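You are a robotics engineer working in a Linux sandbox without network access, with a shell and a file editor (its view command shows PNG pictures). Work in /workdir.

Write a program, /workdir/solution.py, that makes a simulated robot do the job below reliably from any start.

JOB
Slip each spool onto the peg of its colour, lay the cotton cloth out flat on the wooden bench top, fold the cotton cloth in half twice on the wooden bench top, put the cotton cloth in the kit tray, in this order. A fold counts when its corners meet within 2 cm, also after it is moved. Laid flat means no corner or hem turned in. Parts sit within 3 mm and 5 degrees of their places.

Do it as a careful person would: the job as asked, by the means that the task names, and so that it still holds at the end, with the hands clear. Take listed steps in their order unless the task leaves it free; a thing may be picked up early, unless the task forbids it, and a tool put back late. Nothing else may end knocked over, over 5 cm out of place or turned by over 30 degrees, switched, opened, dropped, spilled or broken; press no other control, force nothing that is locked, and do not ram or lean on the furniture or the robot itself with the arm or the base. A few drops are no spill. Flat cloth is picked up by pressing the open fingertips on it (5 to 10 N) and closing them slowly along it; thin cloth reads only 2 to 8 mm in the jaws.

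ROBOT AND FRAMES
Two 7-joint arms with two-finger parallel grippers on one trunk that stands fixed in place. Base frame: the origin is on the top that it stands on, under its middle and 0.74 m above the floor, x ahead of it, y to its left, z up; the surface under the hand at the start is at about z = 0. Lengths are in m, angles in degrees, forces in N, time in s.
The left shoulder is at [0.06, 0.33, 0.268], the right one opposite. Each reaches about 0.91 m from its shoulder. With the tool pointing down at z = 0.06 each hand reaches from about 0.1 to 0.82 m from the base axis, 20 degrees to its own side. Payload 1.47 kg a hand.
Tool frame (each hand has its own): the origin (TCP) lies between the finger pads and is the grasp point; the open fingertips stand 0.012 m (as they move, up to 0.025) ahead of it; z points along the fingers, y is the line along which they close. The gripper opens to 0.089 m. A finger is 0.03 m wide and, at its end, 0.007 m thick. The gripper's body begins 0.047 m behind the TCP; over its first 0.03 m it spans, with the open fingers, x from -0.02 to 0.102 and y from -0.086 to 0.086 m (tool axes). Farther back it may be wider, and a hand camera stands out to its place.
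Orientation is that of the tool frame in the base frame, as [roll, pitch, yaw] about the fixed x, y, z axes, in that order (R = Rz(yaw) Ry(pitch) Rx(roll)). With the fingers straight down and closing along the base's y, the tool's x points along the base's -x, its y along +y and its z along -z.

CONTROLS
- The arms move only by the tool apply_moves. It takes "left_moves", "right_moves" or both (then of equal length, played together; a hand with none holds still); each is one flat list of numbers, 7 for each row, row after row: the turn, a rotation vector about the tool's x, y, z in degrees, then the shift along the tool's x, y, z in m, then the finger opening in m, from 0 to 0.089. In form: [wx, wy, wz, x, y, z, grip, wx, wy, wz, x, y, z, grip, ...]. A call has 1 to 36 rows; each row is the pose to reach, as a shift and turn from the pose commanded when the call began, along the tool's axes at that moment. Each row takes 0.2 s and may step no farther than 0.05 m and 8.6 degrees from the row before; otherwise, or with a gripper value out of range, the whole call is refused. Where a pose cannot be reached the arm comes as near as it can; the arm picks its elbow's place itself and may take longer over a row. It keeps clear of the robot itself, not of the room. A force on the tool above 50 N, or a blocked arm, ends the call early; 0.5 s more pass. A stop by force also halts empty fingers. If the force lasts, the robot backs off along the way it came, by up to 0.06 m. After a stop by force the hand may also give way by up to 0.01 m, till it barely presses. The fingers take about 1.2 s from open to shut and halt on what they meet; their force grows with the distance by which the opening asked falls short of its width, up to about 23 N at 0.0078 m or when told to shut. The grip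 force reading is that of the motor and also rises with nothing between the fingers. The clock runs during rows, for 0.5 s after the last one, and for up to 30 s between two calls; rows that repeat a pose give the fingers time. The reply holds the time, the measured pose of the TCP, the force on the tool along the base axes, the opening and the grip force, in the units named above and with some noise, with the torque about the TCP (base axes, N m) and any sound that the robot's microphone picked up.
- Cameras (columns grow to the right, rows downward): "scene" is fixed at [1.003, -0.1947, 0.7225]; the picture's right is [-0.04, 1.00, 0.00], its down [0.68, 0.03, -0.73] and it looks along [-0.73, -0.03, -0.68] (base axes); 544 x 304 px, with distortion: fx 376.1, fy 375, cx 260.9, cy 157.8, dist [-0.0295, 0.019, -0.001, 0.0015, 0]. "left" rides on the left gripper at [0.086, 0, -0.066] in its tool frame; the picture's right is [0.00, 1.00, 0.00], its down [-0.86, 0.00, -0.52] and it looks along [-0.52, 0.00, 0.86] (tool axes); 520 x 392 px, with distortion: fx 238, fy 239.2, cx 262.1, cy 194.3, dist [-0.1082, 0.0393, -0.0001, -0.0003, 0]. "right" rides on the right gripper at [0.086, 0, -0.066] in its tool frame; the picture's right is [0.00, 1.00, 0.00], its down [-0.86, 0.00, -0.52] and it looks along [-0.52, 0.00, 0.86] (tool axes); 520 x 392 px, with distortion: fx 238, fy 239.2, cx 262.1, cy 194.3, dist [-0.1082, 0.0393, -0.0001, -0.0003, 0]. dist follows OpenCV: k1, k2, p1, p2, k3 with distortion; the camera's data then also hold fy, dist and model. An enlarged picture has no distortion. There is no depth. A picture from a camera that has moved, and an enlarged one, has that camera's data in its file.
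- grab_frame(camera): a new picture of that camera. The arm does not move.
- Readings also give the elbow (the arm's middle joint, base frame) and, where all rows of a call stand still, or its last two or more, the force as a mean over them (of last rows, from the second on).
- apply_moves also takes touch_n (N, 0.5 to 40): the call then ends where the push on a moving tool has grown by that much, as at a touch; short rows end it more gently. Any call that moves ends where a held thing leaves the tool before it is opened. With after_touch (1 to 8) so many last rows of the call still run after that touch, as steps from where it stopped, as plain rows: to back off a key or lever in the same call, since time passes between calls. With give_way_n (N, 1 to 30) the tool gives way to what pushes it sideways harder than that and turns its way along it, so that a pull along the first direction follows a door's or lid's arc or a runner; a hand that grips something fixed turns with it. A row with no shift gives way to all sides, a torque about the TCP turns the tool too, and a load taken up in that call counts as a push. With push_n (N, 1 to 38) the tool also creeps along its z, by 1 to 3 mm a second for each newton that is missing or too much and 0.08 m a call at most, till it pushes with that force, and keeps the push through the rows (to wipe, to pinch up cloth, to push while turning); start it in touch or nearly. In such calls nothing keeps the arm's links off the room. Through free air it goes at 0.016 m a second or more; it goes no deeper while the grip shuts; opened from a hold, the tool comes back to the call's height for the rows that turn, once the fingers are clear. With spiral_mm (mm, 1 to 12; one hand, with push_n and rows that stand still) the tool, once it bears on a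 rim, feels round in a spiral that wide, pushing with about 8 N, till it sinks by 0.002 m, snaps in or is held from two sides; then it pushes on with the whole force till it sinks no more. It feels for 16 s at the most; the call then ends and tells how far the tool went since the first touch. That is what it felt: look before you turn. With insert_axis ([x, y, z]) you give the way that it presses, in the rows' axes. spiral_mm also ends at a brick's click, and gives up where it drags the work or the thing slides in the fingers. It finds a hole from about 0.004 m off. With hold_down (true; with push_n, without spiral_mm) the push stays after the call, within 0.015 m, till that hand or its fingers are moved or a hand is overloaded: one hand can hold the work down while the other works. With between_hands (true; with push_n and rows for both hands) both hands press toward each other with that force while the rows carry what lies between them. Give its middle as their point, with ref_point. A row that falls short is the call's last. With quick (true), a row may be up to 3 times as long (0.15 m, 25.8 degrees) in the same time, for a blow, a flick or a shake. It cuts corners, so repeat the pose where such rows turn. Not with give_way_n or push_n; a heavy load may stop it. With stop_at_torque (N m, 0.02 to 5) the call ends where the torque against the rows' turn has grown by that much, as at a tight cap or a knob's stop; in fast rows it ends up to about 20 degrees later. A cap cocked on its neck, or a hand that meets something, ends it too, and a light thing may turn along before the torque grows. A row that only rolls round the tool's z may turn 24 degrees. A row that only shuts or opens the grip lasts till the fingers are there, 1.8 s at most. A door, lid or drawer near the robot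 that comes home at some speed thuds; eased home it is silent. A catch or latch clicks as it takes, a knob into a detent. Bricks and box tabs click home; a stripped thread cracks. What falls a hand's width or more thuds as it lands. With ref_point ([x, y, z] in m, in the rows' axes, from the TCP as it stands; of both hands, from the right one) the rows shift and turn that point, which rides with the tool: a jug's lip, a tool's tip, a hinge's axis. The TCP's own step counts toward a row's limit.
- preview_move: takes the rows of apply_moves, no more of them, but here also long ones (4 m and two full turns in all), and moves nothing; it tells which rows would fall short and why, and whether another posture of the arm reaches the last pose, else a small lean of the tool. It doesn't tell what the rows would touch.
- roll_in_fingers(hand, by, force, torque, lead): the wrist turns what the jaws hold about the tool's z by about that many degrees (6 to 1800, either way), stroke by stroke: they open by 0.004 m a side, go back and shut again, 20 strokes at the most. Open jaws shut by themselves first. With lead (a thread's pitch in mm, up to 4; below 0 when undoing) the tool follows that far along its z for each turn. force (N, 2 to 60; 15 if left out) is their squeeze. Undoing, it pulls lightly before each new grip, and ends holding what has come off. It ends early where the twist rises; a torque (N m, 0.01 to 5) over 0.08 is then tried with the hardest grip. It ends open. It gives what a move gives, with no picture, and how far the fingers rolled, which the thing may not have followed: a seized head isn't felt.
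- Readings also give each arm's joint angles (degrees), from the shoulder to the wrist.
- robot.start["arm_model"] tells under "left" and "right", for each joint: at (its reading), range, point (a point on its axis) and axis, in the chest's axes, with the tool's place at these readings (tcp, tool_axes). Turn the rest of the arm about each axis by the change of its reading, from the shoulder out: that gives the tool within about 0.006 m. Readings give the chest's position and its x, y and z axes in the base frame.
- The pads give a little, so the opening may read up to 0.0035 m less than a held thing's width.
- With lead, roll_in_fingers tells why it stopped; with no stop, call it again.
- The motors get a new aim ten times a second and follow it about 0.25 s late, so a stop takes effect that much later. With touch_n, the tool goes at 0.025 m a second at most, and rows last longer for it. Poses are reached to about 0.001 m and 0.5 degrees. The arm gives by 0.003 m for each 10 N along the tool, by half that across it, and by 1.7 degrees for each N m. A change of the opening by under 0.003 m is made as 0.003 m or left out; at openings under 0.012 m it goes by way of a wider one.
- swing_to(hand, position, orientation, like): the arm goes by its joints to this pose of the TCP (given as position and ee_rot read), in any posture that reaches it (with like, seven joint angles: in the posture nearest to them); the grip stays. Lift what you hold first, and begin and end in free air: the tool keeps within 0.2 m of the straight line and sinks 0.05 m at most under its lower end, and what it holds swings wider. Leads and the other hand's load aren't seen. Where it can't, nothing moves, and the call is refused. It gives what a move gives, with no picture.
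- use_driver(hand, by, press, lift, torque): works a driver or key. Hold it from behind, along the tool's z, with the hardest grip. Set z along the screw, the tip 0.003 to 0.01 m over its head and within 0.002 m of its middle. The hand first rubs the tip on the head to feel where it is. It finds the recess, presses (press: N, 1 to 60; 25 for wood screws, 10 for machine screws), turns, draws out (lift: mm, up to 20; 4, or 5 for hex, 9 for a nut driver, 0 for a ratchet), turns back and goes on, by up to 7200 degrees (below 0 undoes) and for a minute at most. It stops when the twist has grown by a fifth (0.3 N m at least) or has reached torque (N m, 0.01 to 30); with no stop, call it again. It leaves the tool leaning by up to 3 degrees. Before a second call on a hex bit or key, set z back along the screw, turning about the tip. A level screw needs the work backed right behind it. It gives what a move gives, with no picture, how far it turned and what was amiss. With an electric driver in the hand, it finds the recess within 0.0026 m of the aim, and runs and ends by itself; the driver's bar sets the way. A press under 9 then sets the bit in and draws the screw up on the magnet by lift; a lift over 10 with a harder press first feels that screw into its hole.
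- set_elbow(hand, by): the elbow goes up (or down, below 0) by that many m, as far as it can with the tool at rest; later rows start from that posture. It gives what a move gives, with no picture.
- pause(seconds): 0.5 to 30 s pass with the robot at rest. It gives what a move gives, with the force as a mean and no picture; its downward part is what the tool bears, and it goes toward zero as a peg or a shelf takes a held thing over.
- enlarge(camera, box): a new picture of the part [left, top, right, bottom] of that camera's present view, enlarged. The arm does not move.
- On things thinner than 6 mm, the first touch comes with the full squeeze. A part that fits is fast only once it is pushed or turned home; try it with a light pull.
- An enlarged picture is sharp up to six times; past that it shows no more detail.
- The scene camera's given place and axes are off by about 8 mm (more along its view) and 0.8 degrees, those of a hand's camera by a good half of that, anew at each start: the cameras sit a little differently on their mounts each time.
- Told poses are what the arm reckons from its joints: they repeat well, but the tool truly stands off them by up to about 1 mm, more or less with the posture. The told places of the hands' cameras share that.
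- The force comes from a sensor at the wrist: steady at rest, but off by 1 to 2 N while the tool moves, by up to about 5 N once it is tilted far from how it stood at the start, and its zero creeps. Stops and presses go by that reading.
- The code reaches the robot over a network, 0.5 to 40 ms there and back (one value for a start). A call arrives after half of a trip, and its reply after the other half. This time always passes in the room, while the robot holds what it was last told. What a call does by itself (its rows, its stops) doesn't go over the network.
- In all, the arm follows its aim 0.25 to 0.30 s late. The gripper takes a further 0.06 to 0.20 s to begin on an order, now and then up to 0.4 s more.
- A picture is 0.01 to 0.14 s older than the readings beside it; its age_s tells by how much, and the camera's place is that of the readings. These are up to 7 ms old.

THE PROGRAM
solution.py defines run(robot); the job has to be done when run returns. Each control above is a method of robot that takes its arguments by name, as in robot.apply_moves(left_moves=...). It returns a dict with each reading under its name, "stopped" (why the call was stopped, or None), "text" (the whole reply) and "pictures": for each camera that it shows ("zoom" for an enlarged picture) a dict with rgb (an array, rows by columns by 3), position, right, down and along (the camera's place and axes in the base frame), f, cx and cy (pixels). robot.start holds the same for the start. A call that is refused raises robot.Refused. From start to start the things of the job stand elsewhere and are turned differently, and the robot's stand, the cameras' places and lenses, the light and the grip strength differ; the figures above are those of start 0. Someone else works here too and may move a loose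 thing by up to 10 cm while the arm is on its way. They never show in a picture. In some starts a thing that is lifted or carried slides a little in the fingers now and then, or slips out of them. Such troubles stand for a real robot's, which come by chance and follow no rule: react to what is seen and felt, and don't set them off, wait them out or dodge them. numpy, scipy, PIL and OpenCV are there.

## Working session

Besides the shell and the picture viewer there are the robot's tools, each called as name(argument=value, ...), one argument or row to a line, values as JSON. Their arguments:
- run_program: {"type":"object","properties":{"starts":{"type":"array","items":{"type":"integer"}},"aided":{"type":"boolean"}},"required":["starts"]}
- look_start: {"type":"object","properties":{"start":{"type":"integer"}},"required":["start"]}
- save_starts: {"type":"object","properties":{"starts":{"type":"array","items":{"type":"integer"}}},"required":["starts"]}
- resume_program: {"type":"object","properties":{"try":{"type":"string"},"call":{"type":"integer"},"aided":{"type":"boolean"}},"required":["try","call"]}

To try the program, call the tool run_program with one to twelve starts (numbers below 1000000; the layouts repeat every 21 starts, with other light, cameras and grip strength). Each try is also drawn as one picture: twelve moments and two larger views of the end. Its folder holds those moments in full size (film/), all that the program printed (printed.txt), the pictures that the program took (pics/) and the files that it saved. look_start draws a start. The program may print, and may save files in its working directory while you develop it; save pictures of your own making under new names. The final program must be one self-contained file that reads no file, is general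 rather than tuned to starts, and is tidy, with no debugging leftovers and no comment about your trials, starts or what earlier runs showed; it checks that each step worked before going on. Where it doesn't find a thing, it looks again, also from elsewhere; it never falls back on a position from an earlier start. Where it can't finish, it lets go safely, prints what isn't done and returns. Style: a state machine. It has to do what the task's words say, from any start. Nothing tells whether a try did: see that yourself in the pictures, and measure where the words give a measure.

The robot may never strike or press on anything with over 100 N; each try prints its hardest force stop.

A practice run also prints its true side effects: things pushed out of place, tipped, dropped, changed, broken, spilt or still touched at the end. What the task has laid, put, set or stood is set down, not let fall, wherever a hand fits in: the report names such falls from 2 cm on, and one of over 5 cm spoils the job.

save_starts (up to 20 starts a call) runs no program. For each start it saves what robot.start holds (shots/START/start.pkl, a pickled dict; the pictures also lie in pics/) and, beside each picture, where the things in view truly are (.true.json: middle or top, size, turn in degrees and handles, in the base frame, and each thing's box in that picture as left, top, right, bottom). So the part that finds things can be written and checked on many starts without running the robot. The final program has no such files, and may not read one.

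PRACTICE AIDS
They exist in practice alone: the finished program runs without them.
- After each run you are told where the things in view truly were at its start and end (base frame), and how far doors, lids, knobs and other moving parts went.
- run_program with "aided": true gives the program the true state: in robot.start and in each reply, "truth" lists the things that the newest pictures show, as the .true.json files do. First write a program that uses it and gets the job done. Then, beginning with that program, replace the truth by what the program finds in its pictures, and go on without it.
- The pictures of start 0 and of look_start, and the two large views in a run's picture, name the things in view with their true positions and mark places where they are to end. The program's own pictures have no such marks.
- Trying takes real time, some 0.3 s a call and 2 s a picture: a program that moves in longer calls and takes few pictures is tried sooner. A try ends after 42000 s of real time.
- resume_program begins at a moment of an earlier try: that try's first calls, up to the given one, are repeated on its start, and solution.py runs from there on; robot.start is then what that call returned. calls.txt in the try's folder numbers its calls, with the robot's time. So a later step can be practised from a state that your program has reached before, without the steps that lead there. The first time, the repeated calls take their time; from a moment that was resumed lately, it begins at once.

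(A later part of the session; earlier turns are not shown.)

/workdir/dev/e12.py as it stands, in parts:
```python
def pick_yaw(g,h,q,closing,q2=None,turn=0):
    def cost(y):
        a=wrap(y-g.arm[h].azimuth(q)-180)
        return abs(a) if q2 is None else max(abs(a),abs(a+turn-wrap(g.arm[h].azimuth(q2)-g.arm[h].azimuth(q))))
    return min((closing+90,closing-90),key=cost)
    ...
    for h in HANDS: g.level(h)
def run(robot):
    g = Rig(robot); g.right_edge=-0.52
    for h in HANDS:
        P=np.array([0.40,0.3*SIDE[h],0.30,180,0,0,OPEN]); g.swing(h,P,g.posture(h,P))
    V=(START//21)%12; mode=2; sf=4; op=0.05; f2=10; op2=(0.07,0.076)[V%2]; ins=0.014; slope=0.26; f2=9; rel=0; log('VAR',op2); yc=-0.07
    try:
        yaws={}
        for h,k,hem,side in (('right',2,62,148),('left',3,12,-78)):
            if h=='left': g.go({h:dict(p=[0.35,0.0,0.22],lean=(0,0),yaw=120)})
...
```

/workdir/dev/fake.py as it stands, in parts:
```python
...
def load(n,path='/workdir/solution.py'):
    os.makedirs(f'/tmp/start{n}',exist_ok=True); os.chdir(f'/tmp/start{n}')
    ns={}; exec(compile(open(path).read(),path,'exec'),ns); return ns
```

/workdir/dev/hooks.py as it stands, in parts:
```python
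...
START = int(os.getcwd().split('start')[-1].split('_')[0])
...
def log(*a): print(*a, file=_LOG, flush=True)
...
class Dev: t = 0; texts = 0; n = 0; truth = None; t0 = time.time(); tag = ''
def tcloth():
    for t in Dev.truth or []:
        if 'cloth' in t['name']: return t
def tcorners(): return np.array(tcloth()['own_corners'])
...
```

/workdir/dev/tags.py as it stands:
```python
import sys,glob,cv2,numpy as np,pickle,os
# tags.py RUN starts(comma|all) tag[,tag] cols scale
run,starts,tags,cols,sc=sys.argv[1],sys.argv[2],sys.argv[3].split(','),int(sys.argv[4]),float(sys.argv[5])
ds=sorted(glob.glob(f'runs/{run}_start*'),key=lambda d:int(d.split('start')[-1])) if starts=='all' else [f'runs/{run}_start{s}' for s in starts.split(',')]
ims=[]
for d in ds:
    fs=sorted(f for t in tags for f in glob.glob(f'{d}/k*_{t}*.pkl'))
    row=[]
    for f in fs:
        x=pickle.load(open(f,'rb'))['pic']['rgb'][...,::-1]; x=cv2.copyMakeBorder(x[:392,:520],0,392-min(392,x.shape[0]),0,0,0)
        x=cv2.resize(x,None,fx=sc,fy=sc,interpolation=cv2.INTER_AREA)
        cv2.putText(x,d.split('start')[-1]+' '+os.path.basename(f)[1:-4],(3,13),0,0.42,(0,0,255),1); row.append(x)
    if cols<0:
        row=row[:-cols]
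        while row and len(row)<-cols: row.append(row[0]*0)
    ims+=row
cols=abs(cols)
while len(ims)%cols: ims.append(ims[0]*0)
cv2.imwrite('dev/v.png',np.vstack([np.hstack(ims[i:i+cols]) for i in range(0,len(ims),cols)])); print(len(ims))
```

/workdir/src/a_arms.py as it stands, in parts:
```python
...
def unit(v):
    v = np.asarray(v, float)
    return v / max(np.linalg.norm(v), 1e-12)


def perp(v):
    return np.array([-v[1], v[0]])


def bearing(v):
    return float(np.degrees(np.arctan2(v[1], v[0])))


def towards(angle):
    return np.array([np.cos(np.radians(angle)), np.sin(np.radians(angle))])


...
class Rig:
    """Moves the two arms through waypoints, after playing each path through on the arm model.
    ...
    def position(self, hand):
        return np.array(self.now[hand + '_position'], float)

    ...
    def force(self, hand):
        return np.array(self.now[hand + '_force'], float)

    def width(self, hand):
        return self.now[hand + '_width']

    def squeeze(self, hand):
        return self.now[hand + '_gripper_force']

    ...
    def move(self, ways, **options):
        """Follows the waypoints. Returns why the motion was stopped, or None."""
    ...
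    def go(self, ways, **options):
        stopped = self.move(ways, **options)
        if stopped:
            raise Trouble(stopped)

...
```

```bash
cd /workdir; cat src/a_arms.py
```

```text
"""Spools onto their pegs; cloth laid flat, folded twice and put in the kit tray."""
import cv2
import numpy as np
from scipy import ndimage, optimize
from scipy.spatial.transform import Rotation

HANDS = ('left', 'right')
SIDE = {'left': 1, 'right': -1}
OTHER = {'left': 'right', 'right': 'left'}
OPEN = 0.089
DOWN = np.diag([-1.0, 1.0, -1.0])


# ---------------------------------------------------------------- small geometry

def unit(v):
    v = np.asarray(v, float)
    return v / max(np.linalg.norm(v), 1e-12)


def perp(v):
    return np.array([-v[1], v[0]])


def bearing(v):
    return float(np.degrees(np.arctan2(v[1], v[0])))


def towards(angle):
    return np.array([np.cos(np.radians(angle)), np.sin(np.radians(angle))])


def wrap(angle):
    return (angle + 180.0) % 360.0 - 180.0


def dist(a, b):
    return float(np.linalg.norm(np.asarray(a) - np.asarray(b)))


def turn_between(a, b):
    return float(np.degrees(np.arccos(np.clip((np.trace(a.T @ b) - 1) / 2, -1, 1))))


def tool_axes(yaw, lean_x=0.0, lean_y=0.0):
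    """Fingers down, the hand camera looking towards `yaw`; then the fingers lean towards x and y."""
    lean, turn = Rotation.from_rotvec([[lean_y, -lean_x, 0], [0, 0, yaw]], degrees=True).as_matrix()
    return lean @ turn @ DOWN


def fingertips(pose):
    """From the TCP to the middle between the fingertips, at the height of their lowest edge."""
    rot = tool_axes(*pose[3:6])
    ahead = 0.0245 - 0.0125 * np.clip((pose[6] - 0.035) / 0.054, 0, 1) ** 1.6
    return ahead * rot[:, 2] - [0, 0, 0.012 * abs(rot[2, 0]) + (pose[6] / 2 + 0.006) * abs(rot[2, 1])]


class Trouble(Exception):
    """A step did not go as planned; the state machine looks again and decides anew."""


# ---------------------------------------------------------------- the arms

class Arm:
    """Kinematics of one arm, and its shape as a set of balls."""
    RADII = np.array([.065, .065, .07, .055, .055, .055, .065, .06, .05, .05, .05, .055, .05, .06,
                      .048, .028, .04, .04, .036, .036, .034, .025, .022, .028, .028, .018, .018])
    HAND = slice(14, None)

    def __init__(self, hand, model, chest):
        self.hand = hand
        self.at = np.array(model['at'])
        self.low, self.high = np.array(model['range']).T
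        self.axis = np.array([unit(a) for a in model['axis']])
        self.point = np.array(model['point']) + chest
        self.tcp = np.array(model['tcp']) + chest
        self.tool = Rotation.from_matrix(np.array(model['tool_axes']).T).as_matrix()
        self.base = self.point[0, :2]

    def forward(self, q):
        turns = Rotation.from_rotvec(self.axis * (q - self.at)[:, None], degrees=True).as_matrix()
        rot, shift, points, axes = np.eye(3), np.zeros(3), [], []
        for turn, axis, point in zip(turns, self.axis, self.point):
            points.append(rot @ point + shift)
            axes.append(rot @ axis)
            shift = shift + rot @ (point - turn @ point)
            rot = rot @ turn
        return np.array(points), np.array(axes), rot @ self.tcp + shift, rot @ self.tool

    def inverse(self, q, position, rot, steps=12):
        """The joints that reach the pose with the least motion from q, or None."""
        q = np.array(q, float)
        for _ in range(steps):
            points, axes, here, now = self.forward(q)
            error = np.r_[position - here, 0.3 * Rotation.from_matrix(rot @ now.T).as_rotvec()]
            if np.linalg.norm(error) < 5e-4:
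                return q if np.all((q > self.low + 1) & (q < self.high - 1)) else None
            jac = np.vstack([np.cross(axes, position - points).T, 0.3 * axes.T])
            step = np.degrees(jac.T @ np.linalg.solve(jac @ jac.T + 1e-5 * np.eye(6), error))
            q += step * min(1.0, 20 / np.abs(step).max())
        return None

    def balls(self, q, grip):
        points, axes, tcp, rot = self.forward(q)
        shoulder, upper, elbow, wrist = points[0], points[2], points[3], points[4]
        bend = wrist + axes[4] * ((elbow - wrist) @ axes[4])
        top = tcp + rot[:, 2] * ((wrist - tcp) @ rot[:, 2])
        links = [shoulder * [1, 1, 0.2], shoulder * [1, 1, 0.6], shoulder,
                 0.67 * shoulder + 0.33 * upper, 0.33 * shoulder + 0.67 * upper, upper, elbow, bend,
                 0.75 * bend + 0.25 * wrist, 0.5 * (bend + wrist), 0.25 * bend + 0.75 * wrist, wrist, top,
                 elbow + 0.09 * SIDE[self.hand] * axes[3]]
        half = grip / 2
        hand = np.array([[0, 0, -.19], [0, .04 * SIDE[self.hand], -.165], [0, .018, -.135], [0, -.018, -.135],
                         [0, .022, -.085], [0, -.022, -.085], [-.028, 0, -.11], [.093, 0, -.073], [.06, 0, -.1],
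                         [0, half + .018, -.04], [0, -half - .018, -.04], [0, half, .005], [0, -half, .005]])
        return np.vstack([links, tcp + hand @ rot.T])

    def azimuth(self, position):
        return bearing(position[:2] - self.base)

    def ease(self, pose, recline):
        """Leans the tool so that the arm is not stretched out, nor its upper part reclined by more than this."""
        pose = pose.copy()
        for _ in range(30):
            along = tool_axes(*pose[3:6])[:, 2]
            top = pose[:3] - 0.247 * along - self.point[0]
            out = unit(top[:2])
            wrist = np.array([np.linalg.norm(top[:2]), top[2]]) - 0.076 * unit([-along[2], along[:2] @ out])
            span = np.linalg.norm(wrist)
            opening = np.arccos(np.clip((span ** 2 - 0.0347) / (0.5954 * span), -1, 1))
            back = np.degrees(np.arctan2(wrist[1], wrist[0]) + opening) - 79.8
            if span > 0.632:
                pose[4:6] += 2 * out
            elif back > recline or span < 0.146:
                pose[4:6] -= 2 * out
            else:
                break
        return pose


class Rig:
    """Moves the two arms through waypoints, after playing each path through on the arm model.

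    A pose is [x, y, z, yaw, lean_x, lean_y, opening]. A waypoint is a dict of what changes:
    p (place), tip (place of the fingertips), z, by (shift), yaw, lean, grip; rows and step slow it down; ease lets the tool lean.
    """
    REAR_LIMIT = -0.175
    RACK_FRONT = 0.08
    ELBOW_SWAY = 0.14
    POLE = np.array([[0.0, 0.0, z, r] for z, r in [(.04, .06), (.1, .06)] + [(z, .03) for z in np.arange(.15, .9, .04)]])

    def __init__(self, robot):
        self.robot = robot
        self.now = robot.start
        chest = np.array(self.now['chest position'])
        self.arm = {h: Arm(h, self.now['arm_model'][h], chest) for h in HANDS}
        self.grip = {h: min(self.width(h), OPEN) for h in HANDS}
        self.right_edge = -0.47

    def call(self, control, **arguments):
        try:
            reply = getattr(self.robot, control)(**arguments)
        except self.robot.Refused as refusal:
            raise Trouble(f'{control} was refused: {refusal}')
        if 'left_position' in reply:
            self.now = reply
        return reply

    def position(self, hand):
        return np.array(self.now[hand + '_position'], float)

    def axes(self, hand):
        return Rotation.from_euler('xyz', self.now[hand + '_ee_rot'], degrees=True).as_matrix()

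    def joints(self, hand):
        return np.array(self.now[hand + '_joint angles'], float)

    def force(self, hand):
        return np.array(self.now[hand + '_force'], float)

    def width(self, hand):
        return self.now[hand + '_width']

    def squeeze(self, hand):
        return self.now[hand + '_gripper_force']

    def pose(self, hand):
        rot = self.axes(hand)
        lean = unit(rot[:2, 2]) * np.degrees(np.arccos(np.clip(-rot[2, 2], -1, 1)))
        upright = DOWN @ tool_axes(0, *lean).T @ rot @ DOWN
        return np.array([*self.position(hand), bearing(upright[:, 0]), *lean, self.grip[hand]])

    def state(self):
        return {h: (self.pose(h), self.joints(h)) for h in HANDS}

    def _next_pose(self, hand, pose, q, way, recline):
        arm, goal = self.arm[hand], pose.copy()
        goal[:3] = np.add(way.get('p', way.get('tip', goal[:3])), way.get('by', 0.0))
        goal[2] = way.get('z', goal[2])
        goal[4:6] = way.get('lean', goal[4:6])
        goal[6] = way.get('grip', goal[6])
        if 'yaw' in way:
            middle = pose[3] + wrap(arm.azimuth(goal) - arm.azimuth(pose)) - SIDE[hand] * q[6]
            goal[3] = middle + wrap(way['yaw'] - middle)
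        for _ in range(2 if 'tip' in way else 1):
            if 'tip' in way:
                goal[:3] = np.array(way['tip']) - fingertips(goal)
            if way.get('ease'):
                goal = arm.ease(goal, recline)
        if 'tip' in way:
            goal[:3] = np.array(way['tip']) - fingertips(goal)
        return goal

    def gap(self, balls):
        """How far the arms are from each other, from the pole, from the wall and rack behind them and from swaying out."""
        radii = Arm.RADII
        gaps = [(np.linalg.norm(balls['left'][:, None] - balls['right'], axis=2) - radii[:, None] - radii).min()]
        beside = np.maximum(balls['right'][:, :2] - [self.RACK_FRONT, self.right_edge - 0.015], 0)
        gaps.append((np.linalg.norm(beside, axis=1) - radii).min())
        for own in balls.values():
            gaps.append((own[:, 0] - radii).min() - self.REAR_LIMIT)
            gaps.append(self.ELBOW_SWAY - abs((own[5, :2] - own[2, :2]) @ perp(unit(own[11, :2] - own[2, :2]))))
            gaps.append((np.linalg.norm(own[:, None] - self.POLE[:, :3], axis=2) - radii[:, None] - self.POLE[:, 3]).min())
            gaps.append((np.linalg.norm(own[Arm.HAND, None] - own[:3], axis=2) - radii[Arm.HAND, None] - radii[:3]).min() + 0.015)
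        return min(gaps)

    def plan(self, ways, state=None):
        """Rows for the hands and the state after them, or None if the path cannot be followed safely."""
        ways = {h: [w] if isinstance(w, dict) else w for h, w in ways.items()}
        eased = any(way.get('ease') for own in ways.values() for way in own)
        for recline in (29, 21, 12) if eased else (29,):
            planned = self._play(ways, dict(state or self.state()), recline)
            if planned:
                return planned
        return None

    def _play(self, ways, state, recline, step=0.047, turn=7.7):
        balls = {h: self.arm[h].balls(state[h][1], state[h][0][6]) for h in HANDS}
        least = min(0.0, self.gap(balls) - 0.004)
        rows = {h: [] for h in ways}
        for index in range(max(map(len, ways.values()))):
            legs, count = {}, 1
            for hand, own in ways.items():
                way = own[index] if index < len(own) else {}
                pose, q = state[hand]
                change = self._next_pose(hand, pose, q, way, recline) - pose
                swept = 10 * turn_between(*(tool_axes(*(pose + t * change)[3:6]) for t in (0.45, 0.55)))
                count = max(count, way.get('rows', 1), int(np.ceil(swept / turn)),
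                            int(np.ceil(np.linalg.norm(change[:3]) / way.get('step', step))))
                legs[hand] = pose, change
            for k in range(1, count + 1):
                for hand, (pose, change) in legs.items():
                    row = pose + change * k / count
                    rows[hand].append(row)
                    if k % 2 == 0 or k == count:
                        q = self.arm[hand].inverse(state[hand][1], row[:3], tool_axes(*row[3:6]))
                        if q is None:
                            return None
                        state[hand] = row, q
                        balls[hand] = self.arm[hand].balls(q, row[6])
                if (k % 2 == 0 or k == count) and self.gap(balls) < least:
                    return None
        return rows, state

    def can(self, *stages, state=None):
        """The state after these stages of waypoints, or None."""
        for ways in stages:
            planned = self.plan(ways, state)
            if planned is None:
                return None
            state = planned[1]
        return state

    def move(self, ways, **options):
        """Follows the waypoints. Returns why the motion was stopped, or None."""
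        planned = self.plan(ways)
        if planned is None:
            raise Trouble('no safe path')
        rows = planned[0]
        for first in range(0, len(next(iter(rows.values()))), 36):
            moves = {}
            for hand, own in rows.items():
                rot, here, flat = self.axes(hand), self.position(hand), []
                for row in own[first:first + 36]:
                    flat += [*Rotation.from_matrix(rot.T @ tool_axes(*row[3:6])).as_rotvec(degrees=True),
                             *(rot.T @ (row[:3] - here)), np.clip(row[6], 0, OPEN)]
                moves[hand + '_moves'] = [round(float(x), 5) for x in flat]
            stopped = self.call('apply_moves', **moves, **options)['stopped']
            for hand in rows:
                asked = moves[hand + '_moves'][-1]
                self.grip[hand] = min(self.width(hand), OPEN) if stopped and asked > 0.01 else asked
            if stopped:
                return stopped
            if 'push_n' not in options:
                for hand, own in rows.items():
                    if dist(self.position(hand), own[first:first + 36][-1][:3]) > 0.015:
                        return 'the arm fell short'
        return None

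    def go(self, ways, **options):
        stopped = self.move(ways, **options)
        if stopped:
            raise Trouble(stopped)

    def posture(self, hand, pose, flip=0):
        """Joints for the pose with the elbow up; flip (+1 or -1) turns the wrist over, for places near the shoulder."""
        arm = self.arm[hand]
        azimuth = arm.azimuth(pose)
        roll = SIDE[hand] * wrap(pose[3] - azimuth - 180 * (flip == 0))
        if flip:
            seed = [-SIDE[hand] * azimuth + 35 * flip, -15, -30 * flip, 140, 150 * flip, -55, wrap(roll + 45 * flip)]
        else:
            seed = [-SIDE[hand] * azimuth, -15, 0, 125, 0, 65, roll]
        return arm.inverse(seed, pose[:3], tool_axes(*pose[3:6]), steps=40)

    def swing(self, hand, pose, q):
        orientation = Rotation.from_matrix(tool_axes(*pose[3:6])).as_euler('xyz', degrees=True)
        reply = self.call('swing_to', hand=hand, position=pose[:3].tolist(), orientation=orientation.tolist(), like=q.tolist())
        if reply['stopped']:
            raise Trouble(reply['stopped'])

    def level(self, hand):
        """Brings an elbow that has drifted sideways back up; the hand has to be in free air."""
        if abs(self.joints(hand)[2]) > 25:
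            pose = self.pose(hand)
            q = self.posture(hand, pose)
            if q is not None and abs(q[2]) < 15:
                self.swing(hand, pose, q)
```

```bash
cd /workdir; python3 dev/tags.py 017 all fold2,fold3 6 0.38
```

```text
24
```

View /workdir/dev/v.png

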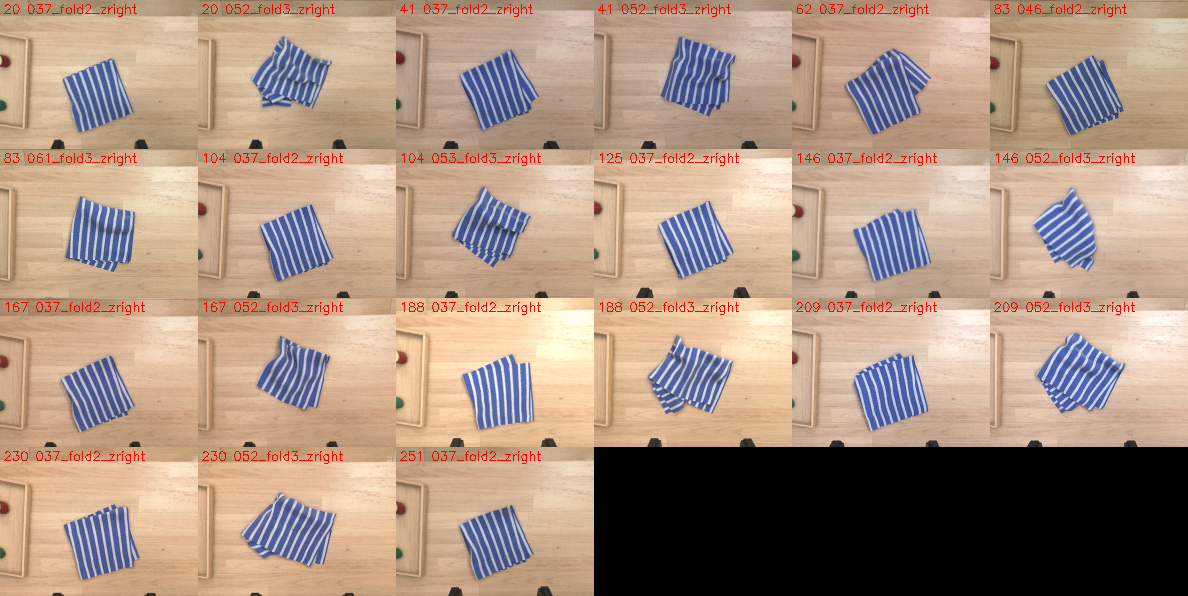

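```bash
cd /workdir
grep TRUE runs/017_start20/log.txt | head; grep TRUE runs/017_start104/log.txt | head -8; sed -n 20,40p runs/017_start20/calls.txt | cut -c1-150; grep -B3 -A12 "TRUE fold1" runs/017_start20/log.txt | cut -c1-220; ls runs/017_start20 | head -30
```

```text
TRUE taut call 12 365,132,50 384,-193,51 403,-218,332 405,140,332 0.06 0.367
TRUE down call 13 262,110,1 267,-237,10 567,-247,4 568,103,1 0.84 0.028
TRUE laid1s call 19 272,113,1 283,-233,10 635,-239,1 627,117,1 0.99 0.01
TRUE flat call 19 272,113,1 283,-233,10 635,-239,1 627,117,1 0.99 0.01
TRUE hanging call 23 244,40,11 333,-290,13 347,-302,9 262,40,8 0.09 0.187
TRUE fold1 call 25 327,66,1 422,-271,12 421,-284,3 327,58,1 0.51 0.012
TRUE hanging call 30 378,-209,11 394,-249,27 388,-236,3 398,-225,13 0.06 0.183
TRUE down call 31 352,-137,1 358,-139,14 364,-158,2 357,-136,1 0.24 0.033
TRUE fold2 call 37 351,-137,1 348,-126,15 358,-150,3 355,-136,1 0.26 0.03
TRUE fold2 call 38 351,-137,1 348,-126,15 358,-150,3 355,-136,1 0.26 0.03
TRUE taut call 12 369,129,51 384,-197,53 411,-216,337 404,130,333 0.09 0.367
TRUE down call 13 261,112,1 265,-236,11 567,-241,1 569,100,1 0.87 0.021
TRUE laid1s call 19 273,120,1 284,-227,11 631,-236,1 629,120,1 1.0 0.011
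TRUE flat call 19 273,120,1 284,-227,11 631,-236,1 629,120,1 1.0 0.011
TRUE hanging call 23 244,39,10 330,-291,13 362,-301,10 268,41,7 0.09 0.186
TRUE fold1 call 25 327,67,1 420,-270,11 422,-284,6 328,58,1 0.52 0.011
TRUE hanging call 30 374,-204,12 402,-249,20 391,-223,1 383,-217,11 0.06 0.183
TRUE down call 31 348,-136,1 361,-139,14 371,-158,4 358,-142,1 0.25 0.033
20 68.9 s apply_moves
21 75.4 s apply_moves
22 76.4 s apply_moves
23 81.8 s apply_moves
24 85.6 s apply_moves
25 88.7 s apply_moves
26 91.7 s apply_moves
27 94.5 s apply_moves
28 98.4 s apply_moves
29 99.4 s apply_moves
30 103.3 s apply_moves
31 106.9 s apply_moves
32 110.3 s apply_moves
33 111.7 s apply_moves
34 112.9 s apply_moves
35 114.2 s swing_to
36 116.5 s apply_moves
37 116.5 s enlarge
38 118.1 s apply_moves
39 120.6 s apply_moves
40 123.1 s apply_moves
  [24] t=85.6 r p=[0.5755, -0.2082, 0.0281] o=[-75, -19, -5] F=[-0.1, 0.2, -0.6] w=0.0024 gf=6.1 j=[17, 42, -4, 90, 2, 69, -93]  
  [25] t=88.7 l p=[0.5287, 0.1045, 0.1202] o=[-75, 0, 0] F=[0.3, 0.3, -0.3] w=0.0201 gf=0.0 j=[33, 17, -8, 114, 3, 49, 128]  
  [25] t=88.7 r p=[0.6099, -0.2, 0.1187] o=[-75, 0, 0] F=[-0.4, 0.2, -0.3] w=0.0204 gf=0.1 j=[18, 25, -6, 102, 3, 53, -94]  
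TRUE fold1 call 25 327,66,1 422,-271,12 421,-284,3 327,58,1 0.51 0.012
SPREAD fold1 16
  [26] t=91.7 l p=[0.4577, 0.0849, 0.1991] o=[-165, -4, -1] F=[0.3, 0.4, -0.6] w=0.0704 gf=0.0 j=[28, 3, 2, 118, 3, 62, 44]  
  [26] t=91.7 r p=[0.4571, -0.2552, 0.2003] o=[-164, 4, 1] F=[0.6, 0.2, -0.2] w=0.0704 gf=0.1 j=[21, -14, -10, 137, -2, 52, -3]  
  [27] t=94.5 l p=[0.527, -0.0655, 0.0291] o=[-164, -11, -3] F=[0.3, 0.4, -0.2] w=0.0704 gf=0.1 j=[34, 46, 5, 82, 6, 59, 49]  
  [27] t=94.5 r p=[0.388, -0.1042, 0.0304] o=[-164, 11, 3] F=[0.1, 0.2, -0.1] w=0.0704 gf=0.1 j=[24, 7, 8, 152, -21, 12, 38]  
  [28] t=98.4 l p=[0.5272, -0.0677, 0.028] o=[-164, -10, -3] F=[-0.2, 1.8, 9.4] w=0.0056 gf=17.2 j=[34, 47, 5, 82, 6, 58, 50] push_n=9 
  [28] t=98.4 r p=[0.3922, -0.1014, 0.0291] o=[-164, 11, 3] F=[1.0, 1.7, 8.9] w=0.0083 gf=27.6 j=[24, 8, 8, 151, -22, 11, 38] push_n=9 
  [29] t=99.4 l p=[0.5242, -0.0661, 0.0349] o=[-164, -11, -3] F=[-1.3, 0.1, 0.1] w=0.0056 gf=17.0 j=[34, 46, 5, 82, 6, 59, 50]  
  [29] t=99.4 r p=[0.39, -0.1036, 0.0379] o=[-164, 11, 3] F=[1.4, 0.8, -0.5] w=0.0036 gf=13.9 j=[24, 6, 10, 152, -19, 13, 35]  
PINCH1 0.07 9 w 0.0056 17.0
PINCH1 0.07 9 w 0.0036 13.9
  [30] t=103.3 l p=[0.5307, -0.1683, 0.1816] o=[-160, -8, -8] F=[-3.1, -0.8, -0.2] w=0.0056 gf=17.6 j=[40, 50, 6, 52, 7, 78, 62]  
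calls.txt
film
film.png
k037_fold2_zright.pkl
k044_pinch3_rright.pkl
k045_pinch3_lleft.pkl
k052_fold3_zright.pkl
log.txt
pics
printed.txt
solution.py
```

```bash
cd /workdir; grep TRUE runs/017_start230/log.txt | sed -n 6,12p; python3 - <<'E'
import re
s=open('dev/e12.py').read()
open('dev/lib12.py','w').write(s[:s.index('def run(robot):')])
E
cat > dev/e13.py <<'E'
def rig(robot):
    if 'arm_model' not in robot.start:
        s=pickle.load(open('/workdir/shots/20/start.pkl','rb')); log('keys',list(robot.start))
        for k in ('arm_model','chest position'): robot.start[k]=s[k]
    g=Rig(robot); g.right_edge=-0.52; Dev.truth=robot.start.get('truth'); return g
def ahead(op): return 0.0245 - 0.0125 * np.clip((op - 0.035) / 0.054, 0, 1) ** 1.6
def stroke(g,h,a,b,F,mode):
    """mode: fast/slow position held, pfast/pslow under push_n"""
    n=int(abs(a-b)/(0.003 if 'slow' in mode else 0.014))
    ops=[o for o in np.linspace(a,b,n+1)[1:] if o>0.0125 or o==b]
    z=g.position(h)[2]
    if mode[0]=='p': return g.move({h:[dict(rows=2)]+([dict(grip=o) for o in ops] if 'slow' in mode else [dict(grip=b)])},push_n=F)
    z-=g.force(h)[2]*0.0003
    return g.move({h:[dict(grip=o,z=z+ahead(o)-ahead(a)) for o in ops]+[dict(rows=2)]})
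def trial(g,h,q,e,op,F,mode,ztip,back=True,tilt=(0,0)):
    y=pick_yaw(g,h,q,bearing(e)); c0=tcorners()
    g.go({h:[dict(tip=[*q,0.04],yaw=y,grip=op,lean=tilt),dict(tip=[*q,ztip],step=0.02),dict(rows=2)]})
    g.move({h:[dict(rows=7)]},push_n=F); f0=g.force(h)[2]
    st=stroke(g,h,op,0.0,F,mode)
    if g.width(h)>0.018: log('early',g.width(h),st); stroke(g,h,g.width(h),0.0,F,mode)
    c1=tcorners(); d=(c1-c0)[:,:2]
    log('RES',op,F,mode,'f0',f0,'f1',g.force(h)[2],'w',g.width(h),g.squeeze(h),'along',(d@e*1000).round().tolist(),'across',(d@perp(e)*1000).round().tolist(),'top',tcloth()['top_z'])
    if back:
        g.grip[h]=0.0
        stroke(g,h,0.0,op,F,mode); g.move({h:dict(by=[0,0,0.03])})
        d=(tcorners()-c0)[:,:2]; log('RES   back along',(d@e*1000).round().tolist(),'across',(d@perp(e)*1000).round().tolist(),'top',tcloth()['top_z'])
def run(robot):
    g=rig(robot); g.move({'left':dict(by=[0,0.03,0.03])}); h='right'
    try:
        if START==20:
            for op,F,mode in ((.045,1.2,'fast'),(.045,7,'pslow'),(.045,3,'fast'),(.045,7,'pfast'),(.045,2,'slow'),(.045,18,'pslow')):
                c=tcorners()[:,:2]; e=unit(c[0]+c[3]-c[1]-c[2]); q=c.mean(0)-perp(e)*0.02
                trial(g,h,q,e,op,F,mode,0.007)
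        else:
            t=towards(110); n=towards(20)
            for op,F,mode,ins in ((.05,7,'pfast',.012),(.05,7,'pslow',.012),(.05,2,'fast',.012),(.05,7,'pslow',.09),(.05,2,'fast',.09)):
                c=tcorners()[:,:2]; q=c.mean(0)+n*0.0875+t*(0.175-ins)
                trial(g,h,q,n,op,F,mode,0.014)
    except Trouble as e:
        import traceback; log('TROUBLE',e,traceback.format_exc().split('\n')[1])
    log('real',time.time()-Dev.t0)
E
cat src/a_arms.py dev/hooks.py dev/lib12.py dev/e13.py > solution.py; python3 -c "import ast;ast.parse(open('solution.py').read())"
```

```text
TRUE fold1 call 25 326,65,1 422,-273,12 422,-285,4 326,60,1 0.52 0.012
TRUE hanging call 30 375,-202,10 385,-250,21 380,-193,1 382,-216,9 0.08 0.185
TRUE down call 31 353,-142,1 340,-141,12 360,-145,1 357,-145,1 0.26 0.034
TRUE fold2 call 37 353,-142,1 340,-142,12 360,-145,1 357,-145,1 0.27 0.023
TRUE fold2 call 38 353,-142,1 340,-142,12 360,-145,1 357,-145,1 0.27 0.023
TRUE lifted call 45 347,-140,1 349,-136,14 366,-140,1 351,-143,1 0.24 0.061
TRUE hanging call 46 401,82,2 223,-89,42 276,-112,39 359,58,3 0.14 0.198
```

resume_program(
  try="017_start20",
  call=25,
  aided=true,
)

```text
start 20: the program ran to its end; ended at 190 s after 31 calls; force stops 0; side effects: kit cloth is still touched; picture: runs/018_start20/film.png
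truly, at the start (base frame, m): twine spool middle [0.507, 0.232, 0.027], turned 170.0 degrees; twine spool middle [0.514, 0.332, 0.027], turned 170.0 degrees; twine spool middle [0.38, 0.264, 0.027], turned 170.0 degrees; twine spool middle [0.422, 0.358, 0.027], turned 170.0 degrees; cotton cloth middle [0.284, -0.3, 0.026], its own corners [[0.187, -0.368, 0.001], [0.284, -0.344, 0.02], [0.389, -0.386, 0.002], [0.233, -0.181, 0.001]], 28% lying open; wooden bench top top [0.218, 0.18, 0.0], turned 90.0 degrees; kit tray top [0.458, 0.3, 0.006], turned -10.0 degrees; kit tray middle [0.463, 0.331, 0.025], turned -10.0 degrees
truly, at the end (base frame, m): twine spool middle [0.507, 0.232, 0.027], turned 170.0 degrees; twine spool middle [0.514, 0.332, 0.027], turned 170.0 degrees; twine spool middle [0.38, 0.264, 0.027], turned 170.0 degrees; twine spool middle [0.422, 0.358, 0.027], turned 170.0 degrees; cotton cloth middle [0.446, -0.083, 0.002], its own corners [[0.315, 0.042, 0.001], [0.392, -0.242, 0.013], [0.401, -0.267, 0.002], [0.325, 0.061, 0.001]], 49% lying open; kit tray top [0.458, 0.3, 0.006], turned -10.0 degrees; kit tray middle [0.463, 0.331, 0.025], turned -10.0 degrees
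```

resume_program(
  try="017_start230",
  call=40,
  aided=true,
)

```text
start 230: the program ran to its end; ended at 122 s after 1 calls; force stops 0; side effects: none; picture: runs/019_start230/film.png
truly, at the start (base frame, m): twine spool middle [0.507, 0.232, 0.027], turned 170.0 degrees; twine spool middle [0.514, 0.332, 0.027], turned 170.0 degrees; twine spool middle [0.38, 0.264, 0.027], turned 170.0 degrees; twine spool middle [0.422, 0.358, 0.027], turned 170.0 degrees; cotton cloth middle [0.284, -0.3, 0.026], its own corners [[0.187, -0.368, 0.001], [0.284, -0.344, 0.02], [0.389, -0.386, 0.002], [0.233, -0.181, 0.001]], 28% lying open; wooden bench top top [0.218, 0.18, 0.0], turned 90.0 degrees; kit tray top [0.458, 0.3, 0.006], turned -10.0 degrees; kit tray middle [0.463, 0.331, 0.025], turned -10.0 degrees
truly, at the end (base frame, m): twine spool middle [0.507, 0.232, 0.027], turned 170.0 degrees; twine spool middle [0.514, 0.332, 0.027], turned 170.0 degrees; twine spool middle [0.38, 0.264, 0.027], turned 170.0 degrees; twine spool middle [0.422, 0.358, 0.027], turned 170.0 degrees; cotton cloth middle [0.406, -0.045, 0.003], its own corners [[0.353, -0.142, 0.001], [0.34, -0.142, 0.012], [0.36, -0.145, 0.001], [0.357, -0.145, 0.001]], 27% lying open; kit tray top [0.458, 0.3, 0.006], turned -10.0 degrees; kit tray middle [0.463, 0.331, 0.025], turned -10.0 degrees
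```

```bash
cd /workdir; grep -E "RES|early|TROUBLE|WHY|real|keys" runs/018*/log.txt runs/019*/log.txt | cut -d: -f2- | cut -c1-260; ls -l --time-style=full-iso runs/018_start20/solution.py runs/018_start20/log.txt runs/019_start230/solution.py runs/019_start230/log.txt
```

```text
RES 0.045 1.2 fast f0 -0.2 f1 -0.4 w 0.0 22.8 along [0.0, 0.0, 0.0, 0.0] across [0.0, 0.0, 0.0, 0.0] top 0.012
RES   back along [0.0, 0.0, 0.0, 0.0] across [0.0, 0.0, 0.0, 0.0] top 0.012
RES 0.045 7 pslow f0 6.6 f1 6.6 w 0.0024 3.0 along [-23.0, 21.0, 10.0, -8.0] across [16.0, 14.0, 7.0, 5.0] top 0.018
RES   back along [-18.0, 19.0, 8.0, -3.0] across [12.0, 13.0, 6.0, 3.0] top 0.018
RES 0.045 3 fast f0 4.1 f1 5.6 w 0.002 27.9 along [-5.0, 6.0, 0.0, -2.0] across [4.0, 2.0, 0.0, 1.0] top 0.018
RES   back along [-2.0, 3.0, 0.0, 2.0] across [3.0, 1.0, 0.0, -1.0] top 0.018
RES 0.045 7 pfast f0 6.2 f1 7.5 w 0.0024 9.9 along [-2.0, 6.0, 5.0, -1.0] across [1.0, 3.0, 3.0, 0.0] top 0.018
RES   back along [0.0, 3.0, 2.0, 1.0] across [0.0, 1.0, 1.0, -1.0] top 0.019
RES 0.045 2 slow f0 1.2 f1 3.7 w 0.0024 5.9 along [-1.0, 1.0, 1.0, 0.0] across [2.0, 2.0, 2.0, 1.0] top 0.018
RES   back along [0.0, 1.0, 1.0, 3.0] across [1.0, 2.0, 2.0, -2.0] top 0.019
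RES 0.045 18 pslow f0 18.4 f1 18.2 w 0.0048 5.6 along [-1.0, 16.0, 15.0, -2.0] across [1.0, 6.0, 9.0, 1.0] top 0.02
RES   back along [1.0, 9.0, 10.0, 1.0] across [2.0, 4.0, 6.0, 2.0] top 0.02
real 1707.1914365291595
WHY ('gap', np.float64(-0.018), 'arms', np.float64(-0.018), [23, 21], 'wall', [np.float64(0.165), np.float64(0.165)], [[0.42, 0.11, 0.05], [0.41, -0.01, 0.04]])
TROUBLE no safe path   File "solution.py", line 523, in run
real 894.808732509613
-rw-r--r-- 1 agent agent  5292 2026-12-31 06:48:39.900144971 +0000 runs/018_start20/log.txt
-rw-r--r-- 1 agent agent 28601 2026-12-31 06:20:11.500250641 +0000 runs/018_start20/solution.py
-rw-r--r-- 1 agent agent   371 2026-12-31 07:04:57.852101052 +0000 runs/019_start230/log.txt
-rw-r--r-- 1 agent agent 28601 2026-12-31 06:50:01.973799287 +0000 runs/019_start230/solution.py
```

```bash
cd /workdir
python3 - <<'E'
import json
t=json.load(open('/workdir/shots/20/pics/000_scene.true.json'))
print(json.dumps(t)[:2200])
E
cat dev/dry.py; cat dev/lay.py | head -40
```

```text
{"time_s": 0.0, "things": [{"name": "twine spool", "centre": [0.507, 0.232, 0.027], "size": [0.034, 0.034, 0.042], "yaw": 170.0, "tilt": 0, "foot_top_z": [0.006, 0.048], "box": [331, 221, 348, 246]}, {"name": "twine spool", "centre": [0.514, 0.332, 0.027], "size": [0.034, 0.034, 0.042], "yaw": 170.0, "tilt": 0, "foot_top_z": [0.006, 0.048], "box": [375, 225, 394, 249]}, {"name": "twine spool", "centre": [0.38, 0.264, 0.027], "size": [0.034, 0.034, 0.042], "yaw": 170.0, "tilt": 0, "foot_top_z": [0.006, 0.048], "box": [337, 187, 353, 208]}, {"name": "twine spool", "centre": [0.422, 0.358, 0.027], "size": [0.034, 0.034, 0.042], "yaw": 170.0, "tilt": 0, "foot_top_z": [0.006, 0.048], "box": [378, 198, 395, 221]}, {"name": "cotton cloth", "centre": [0.284, -0.3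, 0.026], "corners": [[0.403, -0.237, 0.005], [0.233, -0.181, 0.001], [0.187, -0.368, 0.001], [0.389, -0.386, 0.002]], "top_z": 0.084, "own_corners": [[0.187, -0.368, 0.001], [0.284, -0.344, 0.02], [0.389, -0.386, 0.002], [0.233, -0.181, 0.001]], "lies_open": 0.28, "box": [91, 142, 183, 211]}, {"name": "wooden bench top", "top": [0.218, 0.18, 0.0], "size": [1.4, 0.805], "yaw": 90.0}, {"name": "kit tray", "top": [0.458, 0.3, 0.006], "size": [0.25, 0.247], "yaw": -10.0}, {"name": "kit tray", "centre": [0.463, 0.331, 0.025], "size": [0.262, 0.322, 0.05], "yaw": -10.0, "tilt": 0, "foot_top_z": [0.0, 0.05], "box": [304, 180, 463, 284]}]}
import sys,time; sys.path.insert(0,'/workdir/dev')
from fake import *
n=int(sys.argv[1]); ns=load(n); f=Fake(n%21 if n>39 else n,ns); t=time.time(); ns['run'](f); print('cpu',time.time()-t); print(open('log.txt').read()[-int(sys.argv[2]) if len(sys.argv)>2 else -3000:])
import json,numpy as np,glob
L=np.array([.06,.33]);R=np.array([.06,-.33])
for s in range(21):
    T=[]
    for f in glob.glob(f'shots/{s}/pics/*.true.json')+glob.glob(f'shots/{s+21}/pics/*.true.json'): T+=json.load(open(f))['things']
    t=[x for x in T if x['name']=='kit tray' and 'centre' in x][0]
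    b=[x for x in T if 'bench' in x['name']]
    th=np.radians(t['yaw']);u=np.array([np.cos(th),np.sin(th)]);v=np.array([-u[1],u[0]]);c=np.array(t['centre'][:2])
    pegs=[c+.1275*v+a*u for a in (.09,.03,-.03,-.09)]
    sp=[c+a*u+b_*v for a,b_ in ((-.05,.02),(-.075,-.08),(.05,.01),(.06,-.09))]
    f=lambda P:' '.join(f'{np.linalg.norm(p-L):.2f}/{np.linalg.norm(p-R):.2f}' for p in P)
    cs=np.array([c+a*.131*u+b_*.161*v for a in(-1,1) for b_ in(-1,1)]); k=cs[:,1].argmin()
    print(s,'pegs',f(pegs),'| spools',f(sp),'| comp',f([c-.0315*v]),'| low',cs[k].round(2),'front',b and round(b[0]['top'][0]+.4025,2),'right',b and round(b[0]['top'][1]-.7,2))
```

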